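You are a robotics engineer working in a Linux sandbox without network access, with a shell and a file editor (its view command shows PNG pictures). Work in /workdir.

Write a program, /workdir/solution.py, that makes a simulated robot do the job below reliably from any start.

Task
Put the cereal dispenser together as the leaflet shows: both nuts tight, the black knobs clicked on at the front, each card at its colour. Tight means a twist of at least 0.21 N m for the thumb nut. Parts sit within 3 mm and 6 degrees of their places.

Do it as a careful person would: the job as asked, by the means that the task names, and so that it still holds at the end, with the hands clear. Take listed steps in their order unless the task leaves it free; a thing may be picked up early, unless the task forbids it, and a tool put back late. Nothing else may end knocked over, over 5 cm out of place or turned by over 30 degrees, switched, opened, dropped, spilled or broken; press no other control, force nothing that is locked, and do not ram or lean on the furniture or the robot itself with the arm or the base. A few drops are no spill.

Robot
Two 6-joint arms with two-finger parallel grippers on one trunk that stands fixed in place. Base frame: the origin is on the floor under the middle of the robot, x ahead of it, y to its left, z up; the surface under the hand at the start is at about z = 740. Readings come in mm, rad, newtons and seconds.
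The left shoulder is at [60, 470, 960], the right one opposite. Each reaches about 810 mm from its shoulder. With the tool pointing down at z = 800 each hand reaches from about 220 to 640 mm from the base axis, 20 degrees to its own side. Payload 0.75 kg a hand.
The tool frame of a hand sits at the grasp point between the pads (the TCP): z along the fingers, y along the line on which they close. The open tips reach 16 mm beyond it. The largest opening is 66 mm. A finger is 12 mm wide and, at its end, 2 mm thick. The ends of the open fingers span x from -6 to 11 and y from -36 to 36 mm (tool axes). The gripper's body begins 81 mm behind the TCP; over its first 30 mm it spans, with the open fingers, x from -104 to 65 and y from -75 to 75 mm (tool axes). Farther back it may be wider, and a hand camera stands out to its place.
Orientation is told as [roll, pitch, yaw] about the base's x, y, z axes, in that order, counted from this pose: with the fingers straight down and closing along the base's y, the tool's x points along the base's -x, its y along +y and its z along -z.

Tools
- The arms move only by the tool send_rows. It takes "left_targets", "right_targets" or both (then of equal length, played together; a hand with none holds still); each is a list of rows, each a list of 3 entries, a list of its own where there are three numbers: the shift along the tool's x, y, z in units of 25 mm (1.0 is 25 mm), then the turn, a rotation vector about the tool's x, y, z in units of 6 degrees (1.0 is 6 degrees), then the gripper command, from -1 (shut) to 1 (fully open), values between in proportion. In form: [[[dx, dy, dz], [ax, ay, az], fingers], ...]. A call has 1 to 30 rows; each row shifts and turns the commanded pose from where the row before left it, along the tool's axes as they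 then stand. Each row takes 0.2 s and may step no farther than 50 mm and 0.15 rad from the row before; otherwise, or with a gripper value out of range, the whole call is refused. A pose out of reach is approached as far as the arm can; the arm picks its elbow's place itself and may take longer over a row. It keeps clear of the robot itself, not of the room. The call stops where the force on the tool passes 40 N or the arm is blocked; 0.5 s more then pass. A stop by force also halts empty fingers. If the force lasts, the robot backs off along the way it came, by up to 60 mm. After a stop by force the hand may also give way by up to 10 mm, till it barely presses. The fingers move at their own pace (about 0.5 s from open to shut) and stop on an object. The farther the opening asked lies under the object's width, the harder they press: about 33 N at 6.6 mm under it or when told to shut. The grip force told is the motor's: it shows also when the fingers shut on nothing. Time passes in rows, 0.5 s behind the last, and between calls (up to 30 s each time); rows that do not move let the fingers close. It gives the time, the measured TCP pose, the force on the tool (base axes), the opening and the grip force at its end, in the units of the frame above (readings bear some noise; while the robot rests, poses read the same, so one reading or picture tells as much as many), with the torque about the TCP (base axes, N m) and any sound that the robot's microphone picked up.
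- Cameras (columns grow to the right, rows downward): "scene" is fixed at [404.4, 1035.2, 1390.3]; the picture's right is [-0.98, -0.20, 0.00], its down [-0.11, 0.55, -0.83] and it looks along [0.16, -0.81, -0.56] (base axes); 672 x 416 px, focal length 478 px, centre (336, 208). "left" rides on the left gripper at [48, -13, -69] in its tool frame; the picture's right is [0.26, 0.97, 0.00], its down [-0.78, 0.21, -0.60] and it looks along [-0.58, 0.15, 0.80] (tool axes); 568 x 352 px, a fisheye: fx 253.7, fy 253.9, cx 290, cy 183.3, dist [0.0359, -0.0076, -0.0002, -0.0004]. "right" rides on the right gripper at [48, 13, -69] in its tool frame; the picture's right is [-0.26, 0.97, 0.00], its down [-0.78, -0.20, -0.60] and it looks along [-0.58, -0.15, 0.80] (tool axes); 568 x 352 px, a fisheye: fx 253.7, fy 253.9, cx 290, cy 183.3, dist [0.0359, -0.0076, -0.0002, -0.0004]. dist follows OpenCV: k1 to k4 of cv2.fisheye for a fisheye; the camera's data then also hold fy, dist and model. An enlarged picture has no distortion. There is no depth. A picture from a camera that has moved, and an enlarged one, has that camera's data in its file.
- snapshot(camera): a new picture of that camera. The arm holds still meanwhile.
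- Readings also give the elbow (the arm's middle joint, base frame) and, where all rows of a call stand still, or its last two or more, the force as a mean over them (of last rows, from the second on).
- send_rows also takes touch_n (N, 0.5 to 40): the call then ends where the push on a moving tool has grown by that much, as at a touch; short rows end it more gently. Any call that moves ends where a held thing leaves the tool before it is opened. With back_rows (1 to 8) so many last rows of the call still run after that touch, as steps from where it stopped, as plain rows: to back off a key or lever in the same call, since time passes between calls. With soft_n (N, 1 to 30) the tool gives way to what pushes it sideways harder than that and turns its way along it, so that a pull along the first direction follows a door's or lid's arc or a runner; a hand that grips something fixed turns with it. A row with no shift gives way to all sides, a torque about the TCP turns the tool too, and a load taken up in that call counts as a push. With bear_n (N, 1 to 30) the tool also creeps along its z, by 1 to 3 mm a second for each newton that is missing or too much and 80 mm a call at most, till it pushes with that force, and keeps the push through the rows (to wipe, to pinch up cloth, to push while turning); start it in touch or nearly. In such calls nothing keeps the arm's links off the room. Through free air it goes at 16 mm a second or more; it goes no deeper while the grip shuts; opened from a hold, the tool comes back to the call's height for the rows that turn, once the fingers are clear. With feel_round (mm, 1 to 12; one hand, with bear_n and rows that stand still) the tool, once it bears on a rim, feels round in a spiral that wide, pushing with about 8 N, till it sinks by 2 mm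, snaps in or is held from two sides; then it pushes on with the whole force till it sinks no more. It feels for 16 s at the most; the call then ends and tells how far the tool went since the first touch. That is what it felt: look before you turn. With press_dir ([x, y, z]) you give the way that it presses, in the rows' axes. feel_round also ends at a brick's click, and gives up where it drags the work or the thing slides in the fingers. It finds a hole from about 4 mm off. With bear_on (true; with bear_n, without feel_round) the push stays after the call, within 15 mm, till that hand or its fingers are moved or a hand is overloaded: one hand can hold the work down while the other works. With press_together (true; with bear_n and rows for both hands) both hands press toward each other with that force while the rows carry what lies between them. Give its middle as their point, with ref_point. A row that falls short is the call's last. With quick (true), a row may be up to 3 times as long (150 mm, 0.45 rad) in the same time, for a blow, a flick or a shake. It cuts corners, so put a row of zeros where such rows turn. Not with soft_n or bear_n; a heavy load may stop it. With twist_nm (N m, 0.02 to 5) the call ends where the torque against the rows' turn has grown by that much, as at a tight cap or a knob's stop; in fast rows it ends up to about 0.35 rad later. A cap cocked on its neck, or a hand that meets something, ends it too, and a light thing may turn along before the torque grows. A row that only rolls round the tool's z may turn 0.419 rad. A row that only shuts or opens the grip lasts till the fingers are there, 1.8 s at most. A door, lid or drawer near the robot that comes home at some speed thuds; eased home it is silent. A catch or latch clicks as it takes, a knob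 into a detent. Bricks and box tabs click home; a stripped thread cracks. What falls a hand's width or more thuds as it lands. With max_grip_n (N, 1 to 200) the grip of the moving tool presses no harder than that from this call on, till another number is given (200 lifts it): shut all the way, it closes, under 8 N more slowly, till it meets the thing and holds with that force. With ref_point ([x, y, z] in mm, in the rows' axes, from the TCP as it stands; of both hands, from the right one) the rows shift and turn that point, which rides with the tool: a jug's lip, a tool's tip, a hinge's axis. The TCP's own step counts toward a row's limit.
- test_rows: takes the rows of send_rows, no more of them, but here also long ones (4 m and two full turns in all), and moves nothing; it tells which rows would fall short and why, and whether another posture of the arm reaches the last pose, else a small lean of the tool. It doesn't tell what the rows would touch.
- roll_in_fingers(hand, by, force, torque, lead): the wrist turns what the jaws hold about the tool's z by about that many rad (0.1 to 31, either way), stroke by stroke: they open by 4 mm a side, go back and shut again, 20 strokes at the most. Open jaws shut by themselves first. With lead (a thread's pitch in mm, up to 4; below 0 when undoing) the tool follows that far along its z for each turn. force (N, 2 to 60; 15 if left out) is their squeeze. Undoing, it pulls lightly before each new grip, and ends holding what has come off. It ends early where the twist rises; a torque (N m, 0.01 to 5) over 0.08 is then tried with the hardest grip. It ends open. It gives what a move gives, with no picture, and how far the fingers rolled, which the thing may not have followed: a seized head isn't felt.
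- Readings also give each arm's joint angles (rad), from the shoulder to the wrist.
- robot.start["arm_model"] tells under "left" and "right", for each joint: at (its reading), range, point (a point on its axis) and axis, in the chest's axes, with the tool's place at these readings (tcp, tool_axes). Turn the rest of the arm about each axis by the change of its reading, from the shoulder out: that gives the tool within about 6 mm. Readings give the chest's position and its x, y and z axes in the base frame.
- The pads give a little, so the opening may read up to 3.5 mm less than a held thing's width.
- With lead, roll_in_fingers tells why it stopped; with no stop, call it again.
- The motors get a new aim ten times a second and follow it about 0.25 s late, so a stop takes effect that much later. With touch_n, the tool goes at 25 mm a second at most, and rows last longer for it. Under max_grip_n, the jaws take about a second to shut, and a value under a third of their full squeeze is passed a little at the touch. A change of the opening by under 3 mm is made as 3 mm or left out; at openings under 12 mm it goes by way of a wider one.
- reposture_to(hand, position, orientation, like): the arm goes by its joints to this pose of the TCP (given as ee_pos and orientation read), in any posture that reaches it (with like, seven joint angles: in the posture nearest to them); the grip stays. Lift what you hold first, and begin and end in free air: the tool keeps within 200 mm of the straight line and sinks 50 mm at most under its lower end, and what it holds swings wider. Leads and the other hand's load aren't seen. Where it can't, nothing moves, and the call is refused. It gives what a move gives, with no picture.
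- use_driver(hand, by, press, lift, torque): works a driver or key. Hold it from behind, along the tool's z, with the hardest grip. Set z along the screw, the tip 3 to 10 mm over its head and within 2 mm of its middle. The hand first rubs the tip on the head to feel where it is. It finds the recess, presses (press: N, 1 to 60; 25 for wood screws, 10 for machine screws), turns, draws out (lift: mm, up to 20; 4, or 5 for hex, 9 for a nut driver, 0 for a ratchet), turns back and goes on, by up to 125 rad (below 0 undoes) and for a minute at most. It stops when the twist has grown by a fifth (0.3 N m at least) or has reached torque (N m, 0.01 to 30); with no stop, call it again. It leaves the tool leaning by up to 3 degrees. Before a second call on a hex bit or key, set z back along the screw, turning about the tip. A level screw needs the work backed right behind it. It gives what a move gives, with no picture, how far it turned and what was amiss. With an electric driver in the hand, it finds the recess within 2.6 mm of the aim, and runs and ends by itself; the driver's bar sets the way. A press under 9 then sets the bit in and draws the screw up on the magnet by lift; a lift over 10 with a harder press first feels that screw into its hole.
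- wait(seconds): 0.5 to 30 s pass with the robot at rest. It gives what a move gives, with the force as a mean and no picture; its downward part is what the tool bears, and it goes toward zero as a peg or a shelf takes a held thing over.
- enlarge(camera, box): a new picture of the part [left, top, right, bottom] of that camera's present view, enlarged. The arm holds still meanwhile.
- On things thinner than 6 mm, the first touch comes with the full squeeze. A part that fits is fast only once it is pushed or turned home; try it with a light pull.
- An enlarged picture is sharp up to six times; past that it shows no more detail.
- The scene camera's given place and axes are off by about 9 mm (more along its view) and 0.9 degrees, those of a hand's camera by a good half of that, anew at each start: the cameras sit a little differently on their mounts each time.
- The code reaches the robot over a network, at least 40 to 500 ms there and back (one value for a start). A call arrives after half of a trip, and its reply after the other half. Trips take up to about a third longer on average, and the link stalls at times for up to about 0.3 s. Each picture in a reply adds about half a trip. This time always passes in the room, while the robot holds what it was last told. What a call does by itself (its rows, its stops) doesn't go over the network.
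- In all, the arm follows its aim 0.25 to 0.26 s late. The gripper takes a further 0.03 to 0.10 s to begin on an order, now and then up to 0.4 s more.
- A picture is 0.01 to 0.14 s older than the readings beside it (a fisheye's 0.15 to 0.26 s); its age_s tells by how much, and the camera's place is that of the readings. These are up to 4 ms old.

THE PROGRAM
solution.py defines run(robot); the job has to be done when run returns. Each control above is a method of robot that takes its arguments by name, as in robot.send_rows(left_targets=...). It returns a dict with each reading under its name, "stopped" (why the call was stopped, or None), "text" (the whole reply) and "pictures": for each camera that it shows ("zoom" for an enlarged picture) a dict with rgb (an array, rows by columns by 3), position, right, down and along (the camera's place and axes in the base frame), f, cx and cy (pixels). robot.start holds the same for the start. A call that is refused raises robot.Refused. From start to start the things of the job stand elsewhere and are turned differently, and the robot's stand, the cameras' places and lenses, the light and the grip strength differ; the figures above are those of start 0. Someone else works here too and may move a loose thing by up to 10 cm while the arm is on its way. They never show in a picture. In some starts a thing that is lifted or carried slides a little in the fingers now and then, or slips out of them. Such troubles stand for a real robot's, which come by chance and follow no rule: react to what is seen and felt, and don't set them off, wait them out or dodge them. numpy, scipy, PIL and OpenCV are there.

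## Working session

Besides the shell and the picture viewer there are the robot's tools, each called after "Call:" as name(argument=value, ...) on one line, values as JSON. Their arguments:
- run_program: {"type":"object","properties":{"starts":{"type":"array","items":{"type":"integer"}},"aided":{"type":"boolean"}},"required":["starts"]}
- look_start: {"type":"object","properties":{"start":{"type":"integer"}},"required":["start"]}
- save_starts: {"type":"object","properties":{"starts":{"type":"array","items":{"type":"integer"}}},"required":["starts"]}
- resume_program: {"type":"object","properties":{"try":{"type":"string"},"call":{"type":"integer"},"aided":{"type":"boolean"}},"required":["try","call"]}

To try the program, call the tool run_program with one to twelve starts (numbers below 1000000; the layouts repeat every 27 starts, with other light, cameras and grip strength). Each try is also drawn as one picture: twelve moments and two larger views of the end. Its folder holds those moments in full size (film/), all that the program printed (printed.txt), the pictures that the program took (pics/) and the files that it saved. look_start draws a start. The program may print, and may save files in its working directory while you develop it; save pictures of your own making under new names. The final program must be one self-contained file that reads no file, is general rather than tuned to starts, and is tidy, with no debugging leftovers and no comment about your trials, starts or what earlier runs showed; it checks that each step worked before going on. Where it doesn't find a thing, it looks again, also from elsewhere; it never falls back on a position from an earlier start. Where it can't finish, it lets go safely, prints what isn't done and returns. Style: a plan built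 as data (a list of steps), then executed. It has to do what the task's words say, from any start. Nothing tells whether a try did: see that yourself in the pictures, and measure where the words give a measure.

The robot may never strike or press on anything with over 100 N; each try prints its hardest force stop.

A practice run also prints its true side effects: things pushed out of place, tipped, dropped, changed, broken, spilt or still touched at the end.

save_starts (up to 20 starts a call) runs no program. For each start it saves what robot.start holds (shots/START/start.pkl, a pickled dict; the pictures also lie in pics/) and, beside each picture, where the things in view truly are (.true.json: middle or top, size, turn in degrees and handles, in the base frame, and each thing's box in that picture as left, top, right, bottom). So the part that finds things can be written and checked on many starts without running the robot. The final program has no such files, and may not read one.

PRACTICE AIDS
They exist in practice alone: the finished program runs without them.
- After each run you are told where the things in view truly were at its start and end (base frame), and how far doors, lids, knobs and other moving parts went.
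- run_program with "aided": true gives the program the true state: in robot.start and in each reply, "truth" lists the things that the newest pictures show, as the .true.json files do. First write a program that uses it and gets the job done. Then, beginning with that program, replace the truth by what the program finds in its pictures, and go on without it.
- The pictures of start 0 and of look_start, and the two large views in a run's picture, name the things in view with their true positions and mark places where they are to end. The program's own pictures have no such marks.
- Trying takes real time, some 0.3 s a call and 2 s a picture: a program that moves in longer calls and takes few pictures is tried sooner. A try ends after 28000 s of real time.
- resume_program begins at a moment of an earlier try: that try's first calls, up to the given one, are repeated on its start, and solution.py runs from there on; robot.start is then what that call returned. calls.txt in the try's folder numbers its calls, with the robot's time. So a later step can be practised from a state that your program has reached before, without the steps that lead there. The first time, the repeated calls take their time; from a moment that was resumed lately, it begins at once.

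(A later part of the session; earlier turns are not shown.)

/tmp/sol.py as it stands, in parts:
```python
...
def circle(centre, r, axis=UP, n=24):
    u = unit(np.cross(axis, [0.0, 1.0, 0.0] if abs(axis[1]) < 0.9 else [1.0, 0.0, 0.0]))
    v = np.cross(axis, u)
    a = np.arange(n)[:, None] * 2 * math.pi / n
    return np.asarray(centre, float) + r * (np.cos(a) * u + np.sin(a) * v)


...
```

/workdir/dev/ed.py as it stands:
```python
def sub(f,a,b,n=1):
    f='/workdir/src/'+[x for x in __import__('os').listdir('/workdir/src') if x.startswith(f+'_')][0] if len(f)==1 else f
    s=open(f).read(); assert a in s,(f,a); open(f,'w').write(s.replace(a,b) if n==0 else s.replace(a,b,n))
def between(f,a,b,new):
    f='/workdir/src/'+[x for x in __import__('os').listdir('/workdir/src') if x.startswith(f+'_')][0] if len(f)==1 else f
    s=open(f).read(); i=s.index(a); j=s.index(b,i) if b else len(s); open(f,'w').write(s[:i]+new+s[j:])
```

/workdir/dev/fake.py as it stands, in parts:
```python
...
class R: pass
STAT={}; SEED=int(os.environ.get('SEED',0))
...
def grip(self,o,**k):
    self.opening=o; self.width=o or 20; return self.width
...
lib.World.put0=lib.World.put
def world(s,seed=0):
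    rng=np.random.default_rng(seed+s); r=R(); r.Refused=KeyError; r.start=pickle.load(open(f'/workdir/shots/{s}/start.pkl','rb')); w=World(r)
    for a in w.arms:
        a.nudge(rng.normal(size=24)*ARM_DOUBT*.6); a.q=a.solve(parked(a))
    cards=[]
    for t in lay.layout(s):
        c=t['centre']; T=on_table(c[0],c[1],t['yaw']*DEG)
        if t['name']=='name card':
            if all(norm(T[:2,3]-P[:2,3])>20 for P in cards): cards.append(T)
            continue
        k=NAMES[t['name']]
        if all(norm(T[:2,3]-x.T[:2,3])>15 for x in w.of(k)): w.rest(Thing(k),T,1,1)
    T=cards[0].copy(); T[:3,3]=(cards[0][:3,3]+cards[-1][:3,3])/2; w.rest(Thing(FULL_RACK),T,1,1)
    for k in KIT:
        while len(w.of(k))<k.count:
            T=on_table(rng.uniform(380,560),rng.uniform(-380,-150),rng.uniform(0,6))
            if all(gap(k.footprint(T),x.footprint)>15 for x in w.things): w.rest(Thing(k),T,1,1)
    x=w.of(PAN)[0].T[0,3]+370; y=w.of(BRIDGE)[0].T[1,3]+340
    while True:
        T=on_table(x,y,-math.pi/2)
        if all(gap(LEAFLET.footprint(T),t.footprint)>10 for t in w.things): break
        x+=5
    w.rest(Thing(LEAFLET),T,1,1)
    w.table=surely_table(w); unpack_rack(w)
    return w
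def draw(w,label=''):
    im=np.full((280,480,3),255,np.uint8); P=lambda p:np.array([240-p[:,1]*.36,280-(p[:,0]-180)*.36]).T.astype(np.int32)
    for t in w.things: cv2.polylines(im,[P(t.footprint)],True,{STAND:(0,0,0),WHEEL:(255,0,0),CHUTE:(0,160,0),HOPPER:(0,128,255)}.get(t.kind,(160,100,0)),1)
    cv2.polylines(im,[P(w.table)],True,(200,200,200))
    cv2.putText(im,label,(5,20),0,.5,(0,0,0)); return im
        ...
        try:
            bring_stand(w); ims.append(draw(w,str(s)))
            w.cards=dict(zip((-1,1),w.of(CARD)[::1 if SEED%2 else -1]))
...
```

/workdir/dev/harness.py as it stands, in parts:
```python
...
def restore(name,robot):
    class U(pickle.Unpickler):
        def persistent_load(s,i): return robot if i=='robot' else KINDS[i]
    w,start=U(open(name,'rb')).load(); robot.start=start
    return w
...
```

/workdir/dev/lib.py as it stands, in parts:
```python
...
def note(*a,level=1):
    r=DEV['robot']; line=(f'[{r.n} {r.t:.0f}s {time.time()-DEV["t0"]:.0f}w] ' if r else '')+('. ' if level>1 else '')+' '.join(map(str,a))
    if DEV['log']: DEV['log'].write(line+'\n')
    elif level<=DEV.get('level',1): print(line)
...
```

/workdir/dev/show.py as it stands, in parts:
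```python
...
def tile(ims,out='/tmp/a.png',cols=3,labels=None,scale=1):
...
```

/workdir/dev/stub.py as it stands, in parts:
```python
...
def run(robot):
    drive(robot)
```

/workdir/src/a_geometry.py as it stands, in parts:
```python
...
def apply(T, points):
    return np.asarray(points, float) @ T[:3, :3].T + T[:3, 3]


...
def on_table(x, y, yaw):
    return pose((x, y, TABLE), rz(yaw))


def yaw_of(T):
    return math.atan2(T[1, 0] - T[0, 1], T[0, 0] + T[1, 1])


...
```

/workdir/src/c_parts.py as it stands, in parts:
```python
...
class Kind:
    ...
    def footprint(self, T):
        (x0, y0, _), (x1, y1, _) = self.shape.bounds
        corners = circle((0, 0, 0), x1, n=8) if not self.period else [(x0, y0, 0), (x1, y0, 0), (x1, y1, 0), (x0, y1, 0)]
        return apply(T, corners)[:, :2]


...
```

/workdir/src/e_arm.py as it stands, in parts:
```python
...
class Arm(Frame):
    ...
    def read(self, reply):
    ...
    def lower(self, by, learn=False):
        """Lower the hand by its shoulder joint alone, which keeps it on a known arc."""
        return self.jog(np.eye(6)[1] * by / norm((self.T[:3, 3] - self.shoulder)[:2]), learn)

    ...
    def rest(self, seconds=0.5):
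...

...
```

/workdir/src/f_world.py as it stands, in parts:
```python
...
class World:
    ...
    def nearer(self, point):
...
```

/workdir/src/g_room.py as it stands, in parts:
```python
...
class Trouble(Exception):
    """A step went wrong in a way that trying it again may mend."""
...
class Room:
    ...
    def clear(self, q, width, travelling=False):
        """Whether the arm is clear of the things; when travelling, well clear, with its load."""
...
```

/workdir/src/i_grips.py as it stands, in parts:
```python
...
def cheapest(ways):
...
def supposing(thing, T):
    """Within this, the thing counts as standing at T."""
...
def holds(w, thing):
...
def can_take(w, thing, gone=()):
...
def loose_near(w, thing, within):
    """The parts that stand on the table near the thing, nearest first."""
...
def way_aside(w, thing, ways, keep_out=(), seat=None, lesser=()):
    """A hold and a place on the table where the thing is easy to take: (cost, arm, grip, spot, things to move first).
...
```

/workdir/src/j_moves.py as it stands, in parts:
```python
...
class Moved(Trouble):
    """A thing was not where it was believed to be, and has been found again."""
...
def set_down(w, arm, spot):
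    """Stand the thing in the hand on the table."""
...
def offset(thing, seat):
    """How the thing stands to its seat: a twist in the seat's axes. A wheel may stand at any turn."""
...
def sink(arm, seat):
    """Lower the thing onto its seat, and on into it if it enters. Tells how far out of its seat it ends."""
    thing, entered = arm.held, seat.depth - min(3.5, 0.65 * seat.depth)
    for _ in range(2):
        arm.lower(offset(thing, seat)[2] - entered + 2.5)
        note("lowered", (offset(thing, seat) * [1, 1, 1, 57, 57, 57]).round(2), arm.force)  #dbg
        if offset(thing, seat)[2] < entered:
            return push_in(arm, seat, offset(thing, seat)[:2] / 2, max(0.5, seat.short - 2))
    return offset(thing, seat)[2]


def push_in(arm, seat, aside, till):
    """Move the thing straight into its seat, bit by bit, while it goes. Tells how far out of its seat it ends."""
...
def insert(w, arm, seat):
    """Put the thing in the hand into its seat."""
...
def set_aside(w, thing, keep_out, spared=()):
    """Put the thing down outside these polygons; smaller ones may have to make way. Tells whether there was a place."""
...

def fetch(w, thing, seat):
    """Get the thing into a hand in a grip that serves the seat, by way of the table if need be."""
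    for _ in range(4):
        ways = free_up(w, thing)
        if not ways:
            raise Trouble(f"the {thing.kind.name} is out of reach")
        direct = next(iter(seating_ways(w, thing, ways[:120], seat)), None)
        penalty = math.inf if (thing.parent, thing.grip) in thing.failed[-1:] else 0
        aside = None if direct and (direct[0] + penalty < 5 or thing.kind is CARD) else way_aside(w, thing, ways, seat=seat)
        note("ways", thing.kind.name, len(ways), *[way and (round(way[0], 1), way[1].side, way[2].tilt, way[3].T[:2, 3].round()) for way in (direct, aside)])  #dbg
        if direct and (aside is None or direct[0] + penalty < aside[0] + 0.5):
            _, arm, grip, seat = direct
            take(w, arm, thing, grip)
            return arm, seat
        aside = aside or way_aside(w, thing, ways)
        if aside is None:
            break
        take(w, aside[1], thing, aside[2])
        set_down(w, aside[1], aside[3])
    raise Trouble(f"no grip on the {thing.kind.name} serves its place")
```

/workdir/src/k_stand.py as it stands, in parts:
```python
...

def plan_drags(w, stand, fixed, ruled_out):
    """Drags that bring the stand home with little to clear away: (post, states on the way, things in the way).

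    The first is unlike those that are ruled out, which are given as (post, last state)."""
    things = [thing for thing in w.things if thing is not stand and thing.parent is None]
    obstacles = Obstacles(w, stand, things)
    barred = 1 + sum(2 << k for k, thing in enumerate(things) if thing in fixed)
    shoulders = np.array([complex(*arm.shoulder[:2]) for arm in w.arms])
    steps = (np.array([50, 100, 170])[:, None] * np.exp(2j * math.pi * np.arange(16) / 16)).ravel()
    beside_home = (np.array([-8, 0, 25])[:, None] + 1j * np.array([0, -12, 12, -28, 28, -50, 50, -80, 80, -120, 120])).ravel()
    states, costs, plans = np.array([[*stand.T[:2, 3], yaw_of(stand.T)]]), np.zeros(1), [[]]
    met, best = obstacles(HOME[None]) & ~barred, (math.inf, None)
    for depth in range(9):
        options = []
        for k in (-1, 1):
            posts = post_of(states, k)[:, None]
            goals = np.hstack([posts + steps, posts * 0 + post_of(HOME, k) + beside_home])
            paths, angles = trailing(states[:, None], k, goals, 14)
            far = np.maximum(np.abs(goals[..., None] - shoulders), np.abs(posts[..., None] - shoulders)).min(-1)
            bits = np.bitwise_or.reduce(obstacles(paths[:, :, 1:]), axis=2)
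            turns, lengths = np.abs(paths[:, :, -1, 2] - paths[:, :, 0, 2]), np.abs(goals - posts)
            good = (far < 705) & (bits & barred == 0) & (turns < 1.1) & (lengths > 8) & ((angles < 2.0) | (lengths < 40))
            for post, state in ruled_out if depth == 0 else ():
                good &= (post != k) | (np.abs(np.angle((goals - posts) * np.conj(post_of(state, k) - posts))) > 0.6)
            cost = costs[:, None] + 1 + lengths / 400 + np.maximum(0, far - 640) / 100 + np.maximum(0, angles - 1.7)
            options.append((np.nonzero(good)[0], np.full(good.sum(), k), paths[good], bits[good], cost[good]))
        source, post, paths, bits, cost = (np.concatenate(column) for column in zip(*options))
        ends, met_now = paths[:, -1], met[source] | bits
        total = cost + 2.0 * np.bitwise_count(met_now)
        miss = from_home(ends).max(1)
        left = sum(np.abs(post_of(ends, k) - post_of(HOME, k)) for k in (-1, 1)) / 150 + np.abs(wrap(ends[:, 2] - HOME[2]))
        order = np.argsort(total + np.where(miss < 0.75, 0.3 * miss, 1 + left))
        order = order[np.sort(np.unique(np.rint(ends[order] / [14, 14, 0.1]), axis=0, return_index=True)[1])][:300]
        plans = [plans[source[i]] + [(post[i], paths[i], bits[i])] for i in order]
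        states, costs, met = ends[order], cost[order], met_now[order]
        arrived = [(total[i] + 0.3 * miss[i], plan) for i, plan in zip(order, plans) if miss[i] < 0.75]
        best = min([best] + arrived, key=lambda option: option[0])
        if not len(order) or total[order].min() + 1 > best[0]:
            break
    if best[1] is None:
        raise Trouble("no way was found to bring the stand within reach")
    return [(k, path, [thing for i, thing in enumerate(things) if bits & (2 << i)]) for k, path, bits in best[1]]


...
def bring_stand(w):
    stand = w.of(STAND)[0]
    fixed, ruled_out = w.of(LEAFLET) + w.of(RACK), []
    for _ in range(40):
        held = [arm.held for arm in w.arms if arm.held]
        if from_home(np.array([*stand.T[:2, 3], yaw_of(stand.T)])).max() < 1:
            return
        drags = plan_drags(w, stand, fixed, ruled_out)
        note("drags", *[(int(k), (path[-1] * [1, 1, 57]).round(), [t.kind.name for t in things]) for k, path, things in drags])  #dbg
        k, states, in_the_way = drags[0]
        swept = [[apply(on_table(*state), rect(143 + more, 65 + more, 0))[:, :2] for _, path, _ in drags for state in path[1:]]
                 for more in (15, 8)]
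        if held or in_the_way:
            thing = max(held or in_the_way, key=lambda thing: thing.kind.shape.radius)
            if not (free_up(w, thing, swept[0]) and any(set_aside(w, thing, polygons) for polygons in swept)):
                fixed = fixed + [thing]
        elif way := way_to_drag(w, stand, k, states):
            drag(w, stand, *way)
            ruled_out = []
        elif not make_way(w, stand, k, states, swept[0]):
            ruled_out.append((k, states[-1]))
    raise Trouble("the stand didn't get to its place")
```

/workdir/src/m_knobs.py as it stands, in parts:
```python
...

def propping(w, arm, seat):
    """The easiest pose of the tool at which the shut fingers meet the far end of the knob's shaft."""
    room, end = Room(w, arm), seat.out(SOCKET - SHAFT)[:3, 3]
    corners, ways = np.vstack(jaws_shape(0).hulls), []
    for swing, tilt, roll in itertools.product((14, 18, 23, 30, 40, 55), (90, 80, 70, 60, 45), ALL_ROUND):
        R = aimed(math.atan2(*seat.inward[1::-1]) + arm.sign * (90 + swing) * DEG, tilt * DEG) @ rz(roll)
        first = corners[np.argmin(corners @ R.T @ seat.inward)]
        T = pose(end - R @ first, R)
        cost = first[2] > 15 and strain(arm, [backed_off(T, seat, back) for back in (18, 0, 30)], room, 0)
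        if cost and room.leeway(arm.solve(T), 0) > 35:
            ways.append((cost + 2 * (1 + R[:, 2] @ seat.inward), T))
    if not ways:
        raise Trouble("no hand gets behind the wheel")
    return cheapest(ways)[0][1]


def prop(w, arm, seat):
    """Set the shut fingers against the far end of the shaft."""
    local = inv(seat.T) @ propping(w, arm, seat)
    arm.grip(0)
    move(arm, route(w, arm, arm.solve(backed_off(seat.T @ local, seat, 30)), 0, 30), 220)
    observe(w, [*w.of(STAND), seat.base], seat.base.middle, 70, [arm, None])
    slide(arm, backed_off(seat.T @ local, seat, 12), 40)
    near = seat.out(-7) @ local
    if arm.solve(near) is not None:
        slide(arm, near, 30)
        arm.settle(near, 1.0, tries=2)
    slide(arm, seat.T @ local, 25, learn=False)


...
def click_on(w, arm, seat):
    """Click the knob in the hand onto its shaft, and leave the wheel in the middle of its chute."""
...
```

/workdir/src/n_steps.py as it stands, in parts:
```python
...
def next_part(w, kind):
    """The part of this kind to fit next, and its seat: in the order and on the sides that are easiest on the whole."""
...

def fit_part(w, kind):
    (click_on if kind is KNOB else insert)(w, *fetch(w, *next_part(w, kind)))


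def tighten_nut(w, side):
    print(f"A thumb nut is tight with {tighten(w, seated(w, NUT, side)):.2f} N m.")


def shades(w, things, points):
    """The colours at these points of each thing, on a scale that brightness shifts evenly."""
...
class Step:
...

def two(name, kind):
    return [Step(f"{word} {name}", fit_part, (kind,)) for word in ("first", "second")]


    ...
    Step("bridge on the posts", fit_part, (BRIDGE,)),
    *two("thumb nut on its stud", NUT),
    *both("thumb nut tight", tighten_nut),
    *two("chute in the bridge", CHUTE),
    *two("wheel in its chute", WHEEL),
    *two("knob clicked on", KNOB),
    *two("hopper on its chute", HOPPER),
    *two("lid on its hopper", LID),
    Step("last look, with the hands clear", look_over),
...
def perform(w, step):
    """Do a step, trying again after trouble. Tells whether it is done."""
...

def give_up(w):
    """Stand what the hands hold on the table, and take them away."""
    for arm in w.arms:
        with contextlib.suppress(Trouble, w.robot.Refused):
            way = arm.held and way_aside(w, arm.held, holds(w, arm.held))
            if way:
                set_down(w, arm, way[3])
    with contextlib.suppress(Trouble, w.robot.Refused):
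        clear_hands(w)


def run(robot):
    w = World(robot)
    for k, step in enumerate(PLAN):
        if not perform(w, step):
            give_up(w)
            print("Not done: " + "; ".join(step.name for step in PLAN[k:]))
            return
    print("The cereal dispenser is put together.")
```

```bash
cd /workdir; python3 - <<'E'
import sys; sys.path.insert(0,'dev')
from ed import *
sub('k','''def plan_drags(w, stand, fixed, ruled_out):
    """Drags that bring the stand home with little to clear away: (post, states on the way, things in the way).

    The first is unlike those that are ruled out, which are given as (post, last state)."""''','''def frees(w, stand, state, things):
    """Whether these things could be taken with the stand at this (x, y, yaw)."""
    with supposing(stand, on_table(*state)):
        return all(can_take(w, thing) for thing in things)


def plan_drags(w, stand, fixed, ruled_out, hemmed=()):
    """Drags that bring the stand home with little to clear away: (post, states on the way, things in the way), or None.

    The first frees the things that are hemmed in, and is unlike those ruled out, which are given as (post, last state)."""''')
sub('k','''    barred = 1 + sum(2 << k for k, thing in enumerate(things) if thing in fixed)
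''','''    barred, at_first = (1 + sum(2 << k for k, thing in enumerate(things) if thing in some) for some in (fixed, hemmed))
''')
sub('k','''            cost = costs[:, None] + 1''','''            if hemmed and depth == 0:
                good &= bits & at_first == 0
                good[good] = [frees(w, stand, path[-1], hemmed) for path in paths[good]]
            cost = costs[:, None] + 1''')
sub('k','''    if best[1] is None:
        raise Trouble("no way was found to bring the stand within reach")
    return [(k, path''','''    return best[1] and [(k, path''')
sub('k','''    fixed, ruled_out = w.of(LEAFLET) + w.of(RACK), []
''','''    fixed, stuck, ruled_out = w.of(LEAFLET) + w.of(RACK), [], []
''')
sub('k','''        drags = plan_drags(w, stand, fixed, ruled_out)
''','''        drags = plan_drags(w, stand, fixed + stuck, ruled_out) or plan_drags(w, stand, fixed, ruled_out, stuck)
        if not drags:
            raise Trouble("no way was found to bring the stand within reach")
''')
sub('k','''                fixed = fixed + [thing]
''','''                stuck.append(thing)
''')
sub('k','''            ruled_out = []
        elif not make_way''','''            stuck, ruled_out = [thing for thing in stuck if not can_take(w, thing)], []
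        elif not make_way''')
sub('j','''    for _ in range(2):
        arm.lower(offset(thing, seat)[2] - entered + 2.5)
''','''    for again in range(4):
        arm.lower(offset(thing, seat)[2] - entered + max(2.5, 1 + 1.5 * again))
''')
sub('j','''            return push_in(arm, seat, offset(thing, seat)[:2] / 2, max(0.5, seat.short - 2))
''','''            return push_in(arm, seat, offset(thing, seat)[:2] / 2, max(0.5, seat.short - 2))
        if again and offset(thing, seat)[2] > seat.depth - 1.5:
            break
''')
E
cat > dev/fakefrom.py <<'E'
from fake import *
import harness
def load(f):
    r=R(); r.Refused=KeyError
    return harness.restore(f,r)
if __name__=='__main__':
  for f in sys.argv[1:]:
    lines=[]; verbose=len(sys.argv)==2
    def nt(*a,level=1):
        if a[0] in('ways','aside','drags','drag','free up'): lines.append(a); verbose and print('  ',*a)
    lib.note=nt
    w=load(f); t0=time.time(); STAT.clear(); res='stand'
    try:
        bring_stand(w)
        w.cards=dict(zip((-1,1),w.of(CARD)[::1 if SEED%2 else -1]))
        for step in PLAN[2:]:
            if step.action is not match_cards: res=step.name; step.action(w,*step.details)
        res='ok'
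    except Trouble as e:
        res+=': '+str(e)
        if verbose: raise
    ways=[a for a in lines if a[0]=='ways']
    print(f.split('/')[-2],res,'| drags',sum(a[0]=='drag' for a in lines),'aside',[a[1]+('' if a[2] else '!') for a in lines if a[0]=='aside'],'free',[a[1] for a in lines if a[0]=='free up'],'| staged',[a[1] for a in ways if a[4] and (not a[3] or a[3][0]>=a[4][0]+.5)],round(time.time()-t0),'s cpu',flush=True)
E
timeout 500 python3 dev/fakefrom.py runs/036_start56/state_0_41.pkl 2>&1 | cut -c1-200 | tail -50
```

```text
   drags (-1, array([449.,  -2., -81.]), ['bridge', 'wheel', 'hopper', 'knob']) (1, array([432.,   0., -90.]), ['bridge', 'wheel', 'hopper', 'knob'])
   free up bridge []
   drags (-1, array([476., -14., -90.]), ['hopper', 'knob']) (1, array([ 453.,  -13., -102.]), ['bridge', 'hopper', 'knob']) (-1, array([430.,  -0., -89.]), ['bridge', 'wheel', 'hopper', 'knob'])
   aside hopper (np.float64(0.5), 'left', 0, array([504., 280.]), [], True)
   drags (-1, array([476., -14., -90.]), ['knob']) (1, array([ 453.,  -13., -102.]), ['bridge', 'knob']) (-1, array([430.,  -0., -89.]), ['bridge', 'wheel', 'knob'])
   aside knob (np.float64(0.4), 'left', 0, array([372., 232.]), [], True)
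   drags (-1, array([476., -14., -90.]), []) (1, array([ 453.,  -13., -102.]), ['bridge']) (-1, array([430.,  -0., -89.]), ['bridge', 'wheel'])
   drag left 14 50 [502.  11.] [502. 111.]
   drags (1, array([ 453.,  -13., -102.]), ['bridge']) (-1, array([430.,  -0., -89.]), ['bridge', 'wheel'])
   aside bridge (np.float64(3.4), 'right', 10, array([ 552., -236.]), [], True)
   drags (1, array([ 453.,  -13., -102.]), []) (-1, array([430.,  -0., -89.]), ['wheel'])
   drag right 14 50 [ 496. -134.] [ 447. -134.]
   drags (-1, array([430.,  -0., -89.]), ['wheel'])
   aside wheel (np.float64(0.5), 'left', 0, array([264., 124.]), [], True)
   drags (-1, array([430.,  -0., -89.]), [])
   drag left 14 50 [505. 108.] [454. 129.]
   ways pan 19 (1.1, 'left', 20, array([450.,   0.])) None
   ways card 17 (1.2, 'right', 20, array([376.,  58.])) None
   ways card 17 (0.7, 'right', 0, array([377., -58.])) None
   ways bridge 1 None (np.float64(4.0), 'right', 10, array([ 408., -200.]))
   ways bridge 6 (1.4, 'right', 20, array([450.,   0.])) None
   ways nut 48 (0.1, 'right', 0, array([ 451., -125.])) None
   ways nut 77 (0.0, 'left', 0, array([450., 125.])) None
   ways chute 375 (1.0, 'right', 10, array([451., -58.])) None
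   ways chute 27 (4.0, 'right', 40, array([450.,  58.])) None
   ways wheel 17 (1.2, 'left', 10, array([441.,  58.])) None
   ways wheel 14 (1.9, 'right', 10, array([441., -58.])) None
   ways knob 76 (0.1, 'right', 0, array([415.,  58.])) None
   ways knob 42 (0.1, 'left', 0, array([415., -58.])) None
   ways hopper 294 (0.7, 'right', 20, array([451., -58.])) None
   ways hopper 499 (0.7, 'left', 20, array([450.,  58.])) None
   ways lid 176 (1.2, 'right', 20, array([451., -58.])) None
   ways lid 177 (1.4, 'left', 20, array([450.,  58.])) None
036_start56 ok | drags 3 aside ['hopper', 'knob', 'bridge', 'wheel'] free ['bridge'] | staged ['bridge'] 11 s cpu
```

```bash
cd /workdir; python3 - <<'E'
s=open('dev/fake.py').read()
s=s.replace("c=t['centre']; T=on_table(c[0],c[1],t['yaw']*DEG)","c=t['centre']+rng.normal(size=3)*1.2*(SEED>0); T=on_table(c[0],c[1],(t['yaw']+rng.normal()*.7*(SEED>0))*DEG)")
s=s.replace("def world(s,seed=0):","""_approach=lib.approach
def approach(w,arm,thing,grip):
    STAT['a']=STAT.get('a',0)+1
    if STAT['a']==w.when and thing.parent is None:
        for _ in range(200):
            d=w.rng.uniform(30,100)*rz(w.rng.uniform(0,7))[:2,0]; T=on_table(*(thing.T[:2,3]+d),yaw_of(thing.T)+w.rng.normal()*.3)
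            fp=thing.kind.footprint(T)
            if fp[:,0].min()>225 and all(gap(fp,x.footprint)>5 for x in w.things if x is not thing and x.parent is None):
                w.rest(thing,T,1,1); lib.note('free up','MOVED '+thing.kind.name); raise Moved('moved')
    _approach(w,arm,thing,grip)
lib.approach=approach
def do(w,step):
    for k in range(3):
        try: return step.action(w,*step.details)
        except Moved: pass
def world(s,seed=0):""")
s=s.replace("    cards=[]\n","    cards=[]; w.rng=rng; w.when=rng.integers(1,22) if SEED else -1\n")
s=s.replace("bring_stand(w); ims","do(w,PLAN[1]); ims").replace("res=step.name; step.action(w,*step.details)","res=step.name; do(w,step)")
open('dev/fake.py','w').write(s)
s=open('dev/fakefrom.py').read().replace("w=load(f);","w=load(f); w.when=-1;")
open('dev/fakefrom.py','w').write(s)
E
(for s in 11 13; do SEED=$s python3 dev/fake.py > /tmp/fake_$s.txt 2>&1; done) & (for s in 12 14; do SEED=$s python3 dev/fake.py > /tmp/fake_$s.txt 2>&1; done) & sleep 570; cat /tmp/fake_1?.txt | cut -c1-200
```

```text
0 ok | drags 3 aside ['bridge', 'pan', 'hopper', 'chute', 'wheel', 'knob', 'wheel'] free ['MOVED pan'] | staged [] max 3.1 14 s cpu 616 s
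1 ok | drags 2 aside ['bridge', 'pan', 'wheel'] free ['MOVED nut'] | staged [] max 3.2 8 s cpu 536 s
2 ok | drags 3 aside ['hopper', 'bridge', 'lid', 'chute', 'lid', 'bridge', 'wheel', 'knob'] free ['bridge', 'MOVED bridge'] | staged [] max 4.2 12 s cpu 589 s
3 ok | drags 5 aside ['bridge', 'pan', 'hopper', 'wheel'] free ['MOVED wheel'] | staged [] max 2.3 10 s cpu 614 s
4 ok | drags 5 aside ['bridge', 'pan', 'wheel', 'chute', 'knob'] free ['MOVED stand'] | staged [] max 4.4 11 s cpu 664 s
5 ok | drags 4 aside ['bridge', 'lid', 'bridge', 'hopper', 'wheel', 'knob'] free [] | staged [] max 3.5 11 s cpu 616 s
6 ok | drags 4 aside ['bridge', 'wheel', 'knob', 'knob'] free ['MOVED knob'] | staged [] max 2.3 10 s cpu 594 s
7 ok | drags 2 aside ['bridge', 'hopper', 'chute', 'wheel'] free [] | staged [] max 1.9 9 s cpu 542 s
8 second knob clicked on: no hand gets behind the wheel | drags 2 aside ['bridge', 'wheel', 'bridge', 'wheel', 'hopper', 'pan', 'knob'] free ['MOVED hopper'] | staged ['wheel'] max 1.7 7 s cpu 453 s
9 ok | drags 4 aside ['bridge', 'pan', 'nut', 'hopper'] free ['MOVED stand'] | staged ['bridge'] max 1.8 10 s cpu 612 s
10 ok | drags 2 aside ['bridge', 'hopper', 'chute', 'wheel', 'knob', 'lid'] free ['MOVED pan'] | staged [] max 3.2 15 s cpu 608 s
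11 ok | drags 3 aside ['bridge', 'chute', 'wheel', 'knob'] free [] | staged [] max 1.8 10 s cpu 585 s
12 ok | drags 2 aside ['bridge', 'chute'] free [] | staged [] max 3.5 8 s cpu 509 s
13 ok | drags 3 aside ['bridge', 'knob', 'bridge', 'pan', 'wheel'] free ['MOVED hopper'] | staged [] max 2.0 10 s cpu 580 s
14 ok | drags 2 aside ['bridge', 'hopper', 'pan', 'hopper', 'lid', 'chute', 'lid', 'hopper', 'pan', 'wheel'] free ['MOVED wheel'] | staged [] max 4.2 10 s cpu 608 s
15 ok | drags 4 aside ['bridge', 'pan', 'wheel', 'nut', 'hopper', 'knob'] free ['MOVED wheel'] | staged ['nut'] max 2.6 11 s cpu 659 s
16 ok | drags 2 aside ['bridge', 'wheel', 'wheel'] free ['MOVED wheel'] | staged [] max 5.7 8 s cpu 505 s
17 ok | drags 3 aside ['bridge', 'wheel'] free ['MOVED hopper'] | staged ['hopper'] max 2.2 9 s cpu 548 s
18 ok | drags 5 aside ['bridge', 'hopper', 'hopper', 'chute', 'wheel'] free ['MOVED hopper'] | staged [] max 1.2 11 s cpu 616 s
19 ok | drags 4 aside ['bridge', 'wheel'] free ['MOVED hopper'] | staged [] max 1.5 9 s cpu 576 s
20 ok | drags 4 aside ['bridge', 'bridge', 'wheel', 'hopper', 'knob', 'lid', 'pan'] free ['MOVED bridge'] | staged [] max 3.1 11 s cpu 643 s
21 ok | drags 3 aside ['bridge', 'hopper', 'bridge', 'hopper', 'chute', 'wheel', 'knob'] free ['MOVED hopper'] | staged [] max 1.8 11 s cpu 593 s
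22 ok | drags 3 aside ['bridge', 'pan', 'hopper', 'wheel'] free ['MOVED nut'] | staged [] max 1.7 9 s cpu 599 s
23 ok | drags 4 aside ['pan', 'bridge', 'nut', 'bridge', 'nut', 'bridge', 'chute', 'wheel', 'knob'] free ['bridge', 'MOVED nut'] | staged ['pan'] max 1.3 11 s cpu 643 s
24 ok | drags 2 aside ['bridge', 'hopper', 'bridge', 'wheel', 'knob', 'pan'] free ['MOVED knob'] | staged ['pan'] max 1.8 12 s cpu 588 s
25 ok | drags 2 aside ['bridge'] free ['MOVED bridge'] | staged [] max 2.0 7 s cpu 494 s
26 ok | drags 5 aside ['bridge', 'pan', 'chute', 'wheel', 'chute', 'wheel'] free ['MOVED wheel', 'wheel'] | staged [] max 1.7 10 s cpu 657 s
0 ok | drags 3 aside ['bridge', 'pan', 'hopper', 'chute', 'wheel', 'knob'] free ['MOVED chute'] | staged [] max 2.3 13 s cpu 614 s
1 ok | drags 2 aside ['bridge', 'pan', 'wheel'] free ['MOVED hopper'] | staged [] max 3.2 8 s cpu 536 s
2 ok | drags 3 aside ['hopper', 'bridge', 'lid', 'bridge', 'wheel', 'knob'] free ['bridge'] | staged [] max 4.0 11 s cpu 570 s
3 ok | drags 4 aside ['bridge', 'pan', 'hopper', 'wheel'] free ['MOVED chute'] | staged [] max 1.9 11 s cpu 600 s
4 ok | drags 3 aside ['bridge', 'bridge', 'hopper', 'chute', 'wheel', 'knob'] free ['MOVED bridge'] | staged ['bridge'] max 1.8 12 s cpu 626 s
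5 ok | drags 3 aside ['bridge', 'bridge', 'hopper', 'wheel', 'knob'] free ['MOVED bridge'] | staged [] max 1.4 11 s cpu 574 s
6 ok | drags 4 aside ['bridge', 'wheel', 'knob'] free [] | staged [] max 2.4 10 s cpu 584 s
7 ok | drags 2 aside ['bridge', 'hopper', 'chute', 'wheel'] free ['MOVED knob'] | staged [] max 2.8 10 s cpu 545 s
8 ok | drags 2 aside ['bridge', 'wheel', 'bridge', 'hopper', 'wheel', 'pan'] free ['MOVED wheel'] | staged [] max 2.3 8 s cpu 570 s
9 ok | drags 4 aside ['bridge', 'bridge', 'pan', 'nut', 'hopper'] free ['MOVED bridge'] | staged [] max 2.3 10 s cpu 592 s
10 ok | drags 4 aside ['bridge', 'hopper', 'chute', 'wheel', 'lid', 'chute', 'lid', 'knob'] free ['MOVED hopper'] | staged [] max 1.9 11 s cpu 637 s
11 ok | drags 3 aside ['bridge', 'chute', 'wheel', 'knob'] free ['MOVED stand'] | staged [] max 1.9 10 s cpu 577 s
12 ok | drags 2 aside ['bridge', 'chute'] free ['MOVED lid'] | staged [] max 3.6 8 s cpu 507 s
13 ok | drags 3 aside ['bridge', 'pan', 'wheel'] free ['MOVED knob'] | staged [] max 3.7 10 s cpu 572 s
14 ok | drags 3 aside ['bridge', 'knob', 'bridge', 'pan', 'wheel'] free ['MOVED wheel'] | staged [] max 4.4 8 s cpu 580 s
15 ok | drags 3 aside ['bridge', 'pan', 'wheel', 'wheel', 'nut', 'chute', 'knob', 'hopper'] free ['MOVED wheel'] | staged ['wheel'] max 2.1 12 s cpu 678 s
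16 ok | drags 2 aside ['bridge', 'wheel'] free ['MOVED lid'] | staged [] max 5.7 7 s cpu 512 s
17 second hopper on its chute: the hopper is out of reach | drags 3 aside ['bridge', 'wheel'] free ['MOVED hopper', 'hopper'] | staged [] max 3.5 7 s cpu 449 s
18 ok | drags 5 aside ['bridge', 'hopper', 'hopper', 'chute', 'wheel'] free ['MOVED hopper'] | staged [] max 2.0 11 s cpu 623 s
19 ok | drags 3 aside ['bridge', 'hopper', 'wheel'] free ['MOVED bridge'] | staged [] max 1.8 9 s cpu 554 s
20 ok | drags 3 aside ['bridge', 'chute', 'bridge', 'wheel', 'pan', 'knob', 'lid'] free ['MOVED stand'] | staged [] max 3.1 10 s cpu 620 s
21 ok | drags 3 aside ['bridge', 'hopper', 'bridge', 'hopper', 'chute', 'wheel', 'knob'] free ['MOVED nut'] | staged [] max 1.3 11 s cpu 610 s
22 ok | drags 3 aside ['bridge', 'pan', 'hopper', 'wheel'] free ['MOVED bridge'] | staged [] max 1.8 9 s cpu 588 s
23 ok | drags 4 aside ['pan', 'bridge', 'hopper', 'bridge', 'chute', 'wheel'] free ['bridge', 'MOVED pan'] | staged [] max 2.5 10 s cpu 616 s
24 ok | drags 2 aside ['bridge', 'hopper', 'bridge', 'wheel', 'wheel', 'knob', 'pan'] free ['MOVED wheel'] | staged [] max 1.6 10 s cpu 569 s
25 ok | drags 2 aside ['bridge'] free ['MOVED chute'] | staged [] max 1.6 8 s cpu 489 s
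26 ok | drags 6 aside ['bridge', 'pan', 'chute', 'wheel'] free ['MOVED stand'] | staged [] max 1.6 9 s cpu 645 s
0 ok | drags 3 aside ['bridge', 'pan', 'hopper', 'chute', 'wheel', 'knob', 'wheel'] free ['MOVED pan'] | staged [] max 3.2 13 s cpu 612 s
1 ok | drags 2 aside ['bridge', 'pan', 'wheel'] free ['MOVED bridge'] | staged [] max 3.1 7 s cpu 541 s
2 ok | drags 2 aside ['bridge', 'lid', 'wheel', 'lid', 'bridge', 'hopper', 'wheel', 'knob'] free ['MOVED lid'] | staged ['wheel'] max 4.0 10 s cpu 564 s
3 ok | drags 4 aside ['bridge', 'lid', 'knob', 'lid', 'bridge', 'pan', 'hopper', 'wheel'] free ['MOVED knob'] | staged [] max 1.7 11 s cpu 640 s
4 ok | drags 3 aside ['bridge', 'hopper', 'chute', 'wheel', 'knob', 'knob'] free ['MOVED knob'] | staged [] max 1.6 11 s cpu 610 s
5 ok | drags 4 aside ['bridge', 'hopper', 'wheel', 'knob'] free ['MOVED chute'] | staged [] max 1.4 10 s cpu 596 s
6 ok | drags 3 aside ['bridge', 'hopper', 'bridge', 'knob', 'wheel'] free ['MOVED chute'] | staged ['card'] max 2.2 10 s cpu 594 s
7 ok | drags 2 aside ['bridge', 'hopper', 'chute', 'wheel'] free ['MOVED stand'] | staged [] max 1.6 9 s cpu 546 s
8 ok | drags 2 aside ['bridge', 'wheel', 'bridge', 'wheel', 'hopper', 'pan'] free ['MOVED bridge'] | staged ['pan', 'wheel'] max 1.9 9 s cpu 596 s
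9 ok | drags 4 aside ['bridge', 'pan', 'nut', 'hopper', 'hopper'] free ['MOVED stand', 'knob'] | staged [] max 1.8 11 s cpu 627 s
10 ok | drags 2 aside ['bridge', 'hopper', 'chute', 'wheel', 'knob', 'lid'] free ['MOVED pan'] | staged [] max 2.9 12 s cpu 604 s
11 ok | drags 4 aside ['bridge', 'chute', 'wheel', 'knob'] free ['MOVED stand'] | staged [] max 2.2 10 s cpu 593 s
12 ok | drags 2 aside ['bridge'] free ['MOVED bridge'] | staged [] max 3.4 7 s cpu 479 s
13 ok | drags 3 aside ['bridge', 'pan', 'wheel'] free ['MOVED hopper'] | staged [] max 4.2 8 s cpu 571 s
14 ok | drags 3 aside ['bridge', 'pan', 'wheel'] free ['MOVED knob'] | staged ['wheel'] max 4.2 9 s cpu 583 s
15 ok | drags 4 aside ['bridge', 'hopper', 'bridge', 'pan', 'pan', 'wheel', 'chute', 'knob', 'hopper', 'nut'] free ['MOVED pan'] | staged ['wheel'] max 1.7 12 s cpu 705 s
16 ok | drags 2 aside ['bridge', 'wheel'] free ['MOVED knob'] | staged [] max 5.9 8 s cpu 515 s
17 ok | drags 5 aside ['bridge', 'wheel'] free ['MOVED stand'] | staged [] max 3.3 8 s cpu 548 s
18 ok | drags 6 aside ['bridge', 'hopper', 'pan', 'chute', 'wheel'] free ['MOVED stand'] | staged ['wheel'] max 1.8 14 s cpu 703 s
19 ok | drags 4 aside ['bridge', 'wheel'] free ['MOVED chute'] | staged [] max 1.6 10 s cpu 572 s
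20 ok | drags 4 aside ['bridge', 'wheel', 'bridge', 'pan', 'chute', 'pan', 'wheel', 'knob', 'lid'] free ['MOVED stand'] | staged ['wheel'] max 1.9 12 s cpu 680 s
21 ok | drags 3 aside ['bridge', 'hopper', 'bridge', 'hopper', 'chute', 'wheel', 'knob'] free ['MOVED wheel'] | staged [] max 1.5 12 s cpu 611 s
22 ok | drags 3 aside ['bridge', 'hopper', 'wheel', 'pan'] free ['MOVED stand'] | staged [] max 1.8 10 s cpu 579 s
23 ok | drags 4 aside ['bridge', 'chute', 'bridge', 'chute', 'wheel'] free [] | staged [] max 1.8 10 s cpu 592 s
24 ok | drags 3 aside ['bridge', 'lid', 'bridge', 'pan', 'wheel', 'hopper'] free ['MOVED stand', 'knob'] | staged [] max 1.8 11 s cpu 589 s
25 ok | drags 2 aside ['bridge'] free ['MOVED nut'] | staged [] max 2.1 8 s cpu 493 s
26 ok | drags 5 aside ['bridge', 'pan', 'chute', 'wheel'] free ['MOVED chute'] | staged [] max 1.8 12 s cpu 631 s
0 ok | drags 4 aside ['bridge', 'pan', 'hopper', 'chute', 'wheel'] free ['MOVED chute'] | staged [] max 2.5 12 s cpu 599 s
1 ok | drags 2 aside ['bridge', 'pan', 'wheel'] free ['MOVED knob'] | staged [] max 3.2 7 s cpu 543 s
2 ok | drags 3 aside ['hopper', 'bridge', 'lid', 'bridge', 'wheel', 'knob'] free ['bridge', 'MOVED chute'] | staged [] max 4.8 11 s cpu 572 s
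3 ok | drags 4 aside ['bridge', 'pan', 'hopper', 'wheel'] free ['MOVED chute'] | staged [] max 1.4 10 s cpu 602 s
4 ok | drags 4 aside ['bridge', 'pan', 'wheel', 'chute', 'knob'] free ['MOVED pan'] | staged ['pan'] max 4.3 10 s cpu 638 s
5 ok | drags 4 aside ['bridge', 'hopper', 'wheel', 'knob'] free ['MOVED knob'] | staged [] max 1.9 10 s cpu 597 s
6 ok | drags 5 aside ['bridge', 'hopper', 'bridge', 'wheel', 'knob'] free ['MOVED stand'] | staged ['card'] max 2.2 10 s cpu 633 s
7 ok | drags 2 aside ['bridge', 'hopper', 'chute', 'chute', 'wheel'] free ['MOVED chute'] | staged [] max 1.9 8 s cpu 542 s
8 ok | drags 3 aside ['bridge', 'lid', 'chute', 'lid', 'bridge', 'pan', 'wheel', 'pan', 'wheel'] free ['MOVED stand'] | staged [] max 2.0 9 s cpu 609 s
9 ok | drags 4 aside ['bridge', 'pan', 'nut', 'hopper'] free ['MOVED knob'] | staged [] max 1.8 10 s cpu 595 s
10 ok | drags 2 aside ['bridge', 'hopper', 'chute', 'wheel', 'knob', 'lid'] free ['MOVED knob'] | staged [] max 3.2 15 s cpu 605 s
11 ok | drags 3 aside ['bridge', 'chute', 'wheel', 'knob'] free ['MOVED knob'] | staged [] max 2.6 10 s cpu 585 s
12 ok | drags 2 aside ['bridge'] free [] | staged [] max 3.8 7 s cpu 487 s
13 ok | drags 3 aside ['bridge', 'pan', 'wheel'] free ['MOVED pan'] | staged [] max 3.8 8 s cpu 554 s
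14 ok | drags 4 aside ['bridge', 'knob', 'bridge', 'pan', 'wheel', 'wheel'] free ['MOVED wheel'] | staged [] max 4.1 8 s cpu 586 s
15 ok | drags 4 aside ['bridge', 'pan', 'wheel', 'chute', 'chute', 'knob', 'hopper', 'nut'] free ['MOVED chute'] | staged ['nut'] max 1.6 12 s cpu 687 s
16 ok | drags 2 aside ['bridge', 'wheel'] free ['MOVED hopper'] | staged [] max 5.8 8 s cpu 510 s
17 ok | drags 3 aside ['bridge', 'wheel'] free ['MOVED chute'] | staged [] max 3.5 8 s cpu 518 s
18 ok | drags 5 aside ['bridge', 'hopper', 'chute', 'wheel'] free ['MOVED wheel'] | staged [] max 2.5 9 s cpu 624 s
19 ok | drags 3 aside ['bridge', 'hopper', 'wheel'] free ['MOVED bridge'] | staged [] max 1.9 9 s cpu 555 s
20 ok | drags 3 aside ['bridge', 'chute', 'bridge', 'pan', 'wheel', 'pan', 'pan', 'wheel', 'lid', 'knob'] free ['MOVED pan'] | staged ['wheel'] max 1.6 10 s cpu 668 s
21 ok | drags 3 aside ['bridge', 'hopper', 'bridge', 'hopper', 'chute', 'wheel', 'knob'] free ['MOVED knob'] | staged [] max 1.3 11 s cpu 594 s
22 ok | drags 3 aside ['bridge', 'pan', 'hopper', 'wheel'] free ['MOVED bridge'] | staged [] max 2.0 10 s cpu 583 s
23 ok | drags 4 aside ['bridge', 'chute', 'wheel'] free ['MOVED hopper'] | staged [] max 1.7 10 s cpu 574 s
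24 ok | drags 3 aside ['bridge', 'lid', 'bridge', 'pan', 'wheel', 'hopper'] free ['MOVED stand', 'knob'] | staged ['wheel'] max 2.1 11 s cpu 599 s
25 ok | drags 2 aside ['bridge', 'knob'] free ['MOVED stand'] | staged [] max 1.7 9 s cpu 500 s
26 ok | drags 5 aside ['bridge', 'pan', 'chute', 'wheel'] free ['MOVED stand'] | staged [] max 1.5 11 s cpu 632 s
```

```bash
cd /workdir; cat > /tmp/t8.py <<'E'
import sys; sys.path.insert(0,'/workdir/dev')
from fake import *
lib.note=lambda *a,**k:None
w=world(8,1100)
do(w,PLAN[1]); w.cards=dict(zip((-1,1),w.of(CARD)))
try:
    for step in PLAN[2:]:
        if step.action is not match_cards: do(w,step)
except Trouble as e:
    print(step.name,e)
    for t in w.things:
        if t.parent is None: print(t.kind.name,t.T[:2,3].round(),round(yaw_of(t.T)/DEG))
    print([(a.side,a.held and a.held.kind.name, a.held and a.held.grip.tilt,a.T[:3,3].round()) for a in w.arms])
    tile([draw(w)],'/tmp/a.png',1)
E
SEED=11 python3 /tmp/t8.py
```

```text
second knob clicked on no hand gets behind the wheel
stand [436. -11.] -93
hopper [618. 219.] 10
lid [486. 369.] 142
hopper [ 649. -289.] 159
lid [ 685. -453.] 99
rack [ 495. -425.] -93
leaflet [682. 235.] -90
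[('left', None, None, array([ 290.,  211., 1023.])), ('right', 'knob', 0, array([373.,  50., 888.]))]
```

```bash
cd /workdir; python3 - <<'E'
import sys; sys.path.insert(0,'dev')
from ed import *
sub('m','''def propping(w, arm, seat):
    """The easiest pose of the tool at which the shut fingers meet the far end of the knob's shaft."""
    room, end = Room(w, arm), seat.out(SOCKET - SHAFT)[:3, 3]
''','''def propping(room, seat):
    """The easiest pose of the tool at which the shut fingers meet the far end of the knob's shaft, or None."""
    arm, end = room.arm, seat.out(SOCKET - SHAFT)[:3, 3]
''')
sub('m','''    if not ways:
        raise Trouble("no hand gets behind the wheel")
    return cheapest(ways)[0][1]
''','''    return cheapest(ways)[0][1] if ways else None


def clear_behind(w, seat):
    """Set aside what would keep a hand from the far end of the knob's shaft."""
    arm, near = w.nearer(seat.T[:3, 3]), loose_near(w, w.of(STAND)[0], 250)[:5]
    for group in (group for count in range(3) for group in itertools.combinations(near, count)):
        T = propping(Room(w, arm, gone=group, alone=True), seat)
        if T is not None:
            for thing in group:
                empty_hands(w)
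                set_aside(w, thing, [circle(apply(T, (0, 0, -100)), 190)[:, :2]])
            return
''')
sub('m','''    local = inv(seat.T) @ propping(w, arm, seat)
''','''    T = propping(Room(w, arm), seat)
    if T is None:
        raise Trouble("no hand gets behind the wheel")
    local = inv(seat.T) @ T
''')
sub('j','''def fetch(w, thing, seat):''','''def empty_hands(w):
    """Stand what the hands hold on the table."""
    for arm in w.arms:
        if arm.held:
            way = way_aside(w, arm.held, holds(w, arm.held))
            if not way:
                raise Trouble(f"there is no room for the {arm.held.kind.name}")
            set_down(w, arm, way[3])


def fetch(w, thing, seat):''')
between('n','def give_up(w):','def run(robot):','''def give_up(w):
    """Let go of things safely, and take the hands away."""
    for action in (empty_hands, clear_hands):
        perform(w, Step("letting go", action))


''')
sub('n','''def fit_part(w, kind):
    (click_on if kind is KNOB else insert)(w, *fetch(w, *next_part(w, kind)))
''','''def fit_part(w, kind):
    insert(w, *fetch(w, *next_part(w, kind)))


def fit_knob(w):
    knob, seat = next_part(w, KNOB)
    clear_behind(w, seat)
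    click_on(w, *fetch(w, knob, seat))
''')
sub('n','''def two(name, kind):
    return [Step(f"{word} {name}", fit_part, (kind,)) for word in ("first", "second")]
''','''def two(name, action, *details):
    return [Step(f"{word} {name}", action, details) for word in ("first", "second")]
''')
for a in ('"thumb nut on its stud", NUT','"chute in the bridge", CHUTE','"wheel in its chute", WHEEL','"hopper on its chute", HOPPER','"lid on its hopper", LID'):
    sub('n',a,a.replace('", ','", fit_part, '))
sub('n','"knob clicked on", KNOB','"knob clicked on", fit_knob')
E
SEED=11 python3 dev/fake.py 8 | tail -12 | cut -c1-200
```

```text
   ways chute 255 (0.6, 'right', 10, array([453., -70.])) None
   ways wheel 5 None (np.float64(2.0), 'left', 0, array([336., 292.]))
   ways wheel 18 (1.5, 'left', 20, array([449.,  46.])) None
   ways wheel 12 (1.3, 'right', 10, array([444., -70.])) None
   ways knob 13 (0.4, 'left', 15, array([418., -68.])) None
   aside hopper (np.float64(1.9), 'left', 10, array([348., 376.]), [], True)
   ways knob 22 (0.1, 'right', 0, array([423.,  47.])) None
   ways hopper 517 (1.4, 'left', 20, array([458.,  46.])) None
   ways hopper 210 (0.9, 'right', 20, array([453., -70.])) None
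   ways lid 179 (1.4, 'left', 30, array([458.,  46.])) None
   ways lid 57 (0.8, 'right', 20, array([453., -70.])) None
8 ok | drags 2 aside ['bridge', 'wheel', 'bridge', 'wheel', 'hopper', 'pan', 'knob', 'hopper'] free ['MOVED hopper'] | staged ['wheel'] max 1.7 11 s cpu 591 s
```

```bash
cd /workdir; W=200 dev/sl 036_start58 60 100 | head -40; echo; W=200 dev/sl 036_start55 125 150 | head; echo;  W=200 dev/sl 036_start57 80 105 | head -20; echo; W=200 dev/sl 036_start33 42 70 | head -20
```

```text
[62 138s] in hand bridge [0.1 -0. 0.9 -0.4 -0.1 0.2] [0.71]
[68 144s] drags (-1, ([406., -85., 1.]), ['pan']) (1, ([362., -147., -36.]), ['pan']) (-1, ([421., -12., -90.]), ['wheel', 'chute', 'pan'])
[68 144s] aside pan ((2.5), 'left', 20, ([384., 280.]), [], True)
[78 163s] gripped pan left tilt 20 miss 0.7 width 55.1 of 55 33.1
[79 165s] CALL send_rows stopped in row 5 (left hand): the held thing left the tool; the commanded pose is now the measured one | left joints allow a turn about the tool's z of: [2.443, -3.491] stoppe
[79 165s] TROUBLE stand within reach the left arm stopped: stopped in row 5 (left hand): the held thing left the tool; the commanded pose is now the measured one
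[89 187s] found again pan [282. -126.] 0.6
[89 187s] drags (-1, ([406., -85., 1.]), ['pan']) (1, ([362., -147., -36.]), ['pan']) (-1, ([421., -12., -90.]), ['wheel', 'chute', 'pan'])
[89 187s] aside pan ((2.5), 'left', 20, ([384., 280.]), [], True)
[97 206s] gripped pan left tilt 20 miss 0.7 width 55.1 of 55 32.6
[99 208s] in hand pan [-0.6 0.2 -0.4 0.1 -0.6 -0.1] [0.6]

[129 239s] drags (1, ([425., -13., -87.]), [])
[137 253s] TROUBLE stand within reach the fingers didn't get down round the stand
[139 255s] drags (1, ([425., -13., -87.]), [])
[149 269s] gripped stand right tilt 50 miss 1.5 width 15.4 of 15.5 25.4
[149 269s] drag right 14 50 [548. -115.] [451. -132.]
[150 272s] dragging [7.7 -9. -1.7 -0.3 -0.6 -1.2] [-6. 7. 0.] [21.6 2.9 -11.1] 14.8

[83 174s] drags (1, ([448., -135., 177.]), []) (-1, ([461., -49., 216.]), ['hopper']) (1, ([458., -115., 238.]), ['hopper']) (-1, ([429., 0., 268.]), ['wheel', 'hopper'])
[92 193s] TROUBLE stand within reach the fingers didn't get down round the stand
[94 196s] drags (1, ([447., -135., 177.]), []) (-1, ([460., -50., 216.]), ['hopper']) (1, ([457., -116., 238.]), ['hopper']) (-1, ([428., 0., 268.]), ['wheel', 'hopper'])
[103 210s] gripped stand right tilt 50 miss 1.8 width 15.2 of 15.5 29.4
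[103 210s] drag right 14 50 [495. -155.] [325. -154.]
[104 212s] dragging [10. -8. -1. -0.1 -0.7 -0.8] [-8. 6. 0.] [19.4 13.4 -10.4] 15.2
[105 214s] dragging [3.2 -3.4 -1.1 -0. -0.8 -0.9] [-11. 9. 0.] [17.2 9.1 -9.5] 15.2

[46 85s] fingers right 0.91 [56.6 14.9 -76.4]
[46 85s] leaflet 0.56 [674.4 233.2]
[46 85s] bri[378,-133,0,83] sta[602,-126,0,-28] lid[563,269,0,70] lid[573,-543,0,7] chu[309,231,0,1] rac[343,-475,0,-86] whe[325,-351,0,-106] chu[449,-330,0,75] whe[354,115,0,-98] pan[286,-106,0,90] l
[46 85s] STEP 1 stand within reach
[46 85s] drags (-1, ([523., -65., -34.]), ['bridge']) (1, ([426., -121., -88.]), ['bridge', 'knob']) (-1, ([429., 0., -90.]), ['bridge', 'wheel', 'knob'])
[46 85s] aside bridge ((4.9), 'left', 40, ([468., 364.]), [], True)
[55 114s] TROUBLE stand within reach the fingers didn't get down round the bridge
[57 116s] drags (-1, ([523., -65., -34.]), ['bridge']) (1, ([426., -121., -88.]), ['bridge', 'knob']) (-1, ([429., 0., -90.]), ['bridge', 'wheel', 'knob'])
[57 116s] aside bridge ((4.9), 'left', 40, ([468., 364.]), [], True)
[66 128s] gripped bridge left tilt 40 miss 0.8 width 58.3 of 59 27.1
[69 130s] in hand bridge [-1. 0.1 -0.5 0.2 -0.5 -0.1] [0.67]
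```

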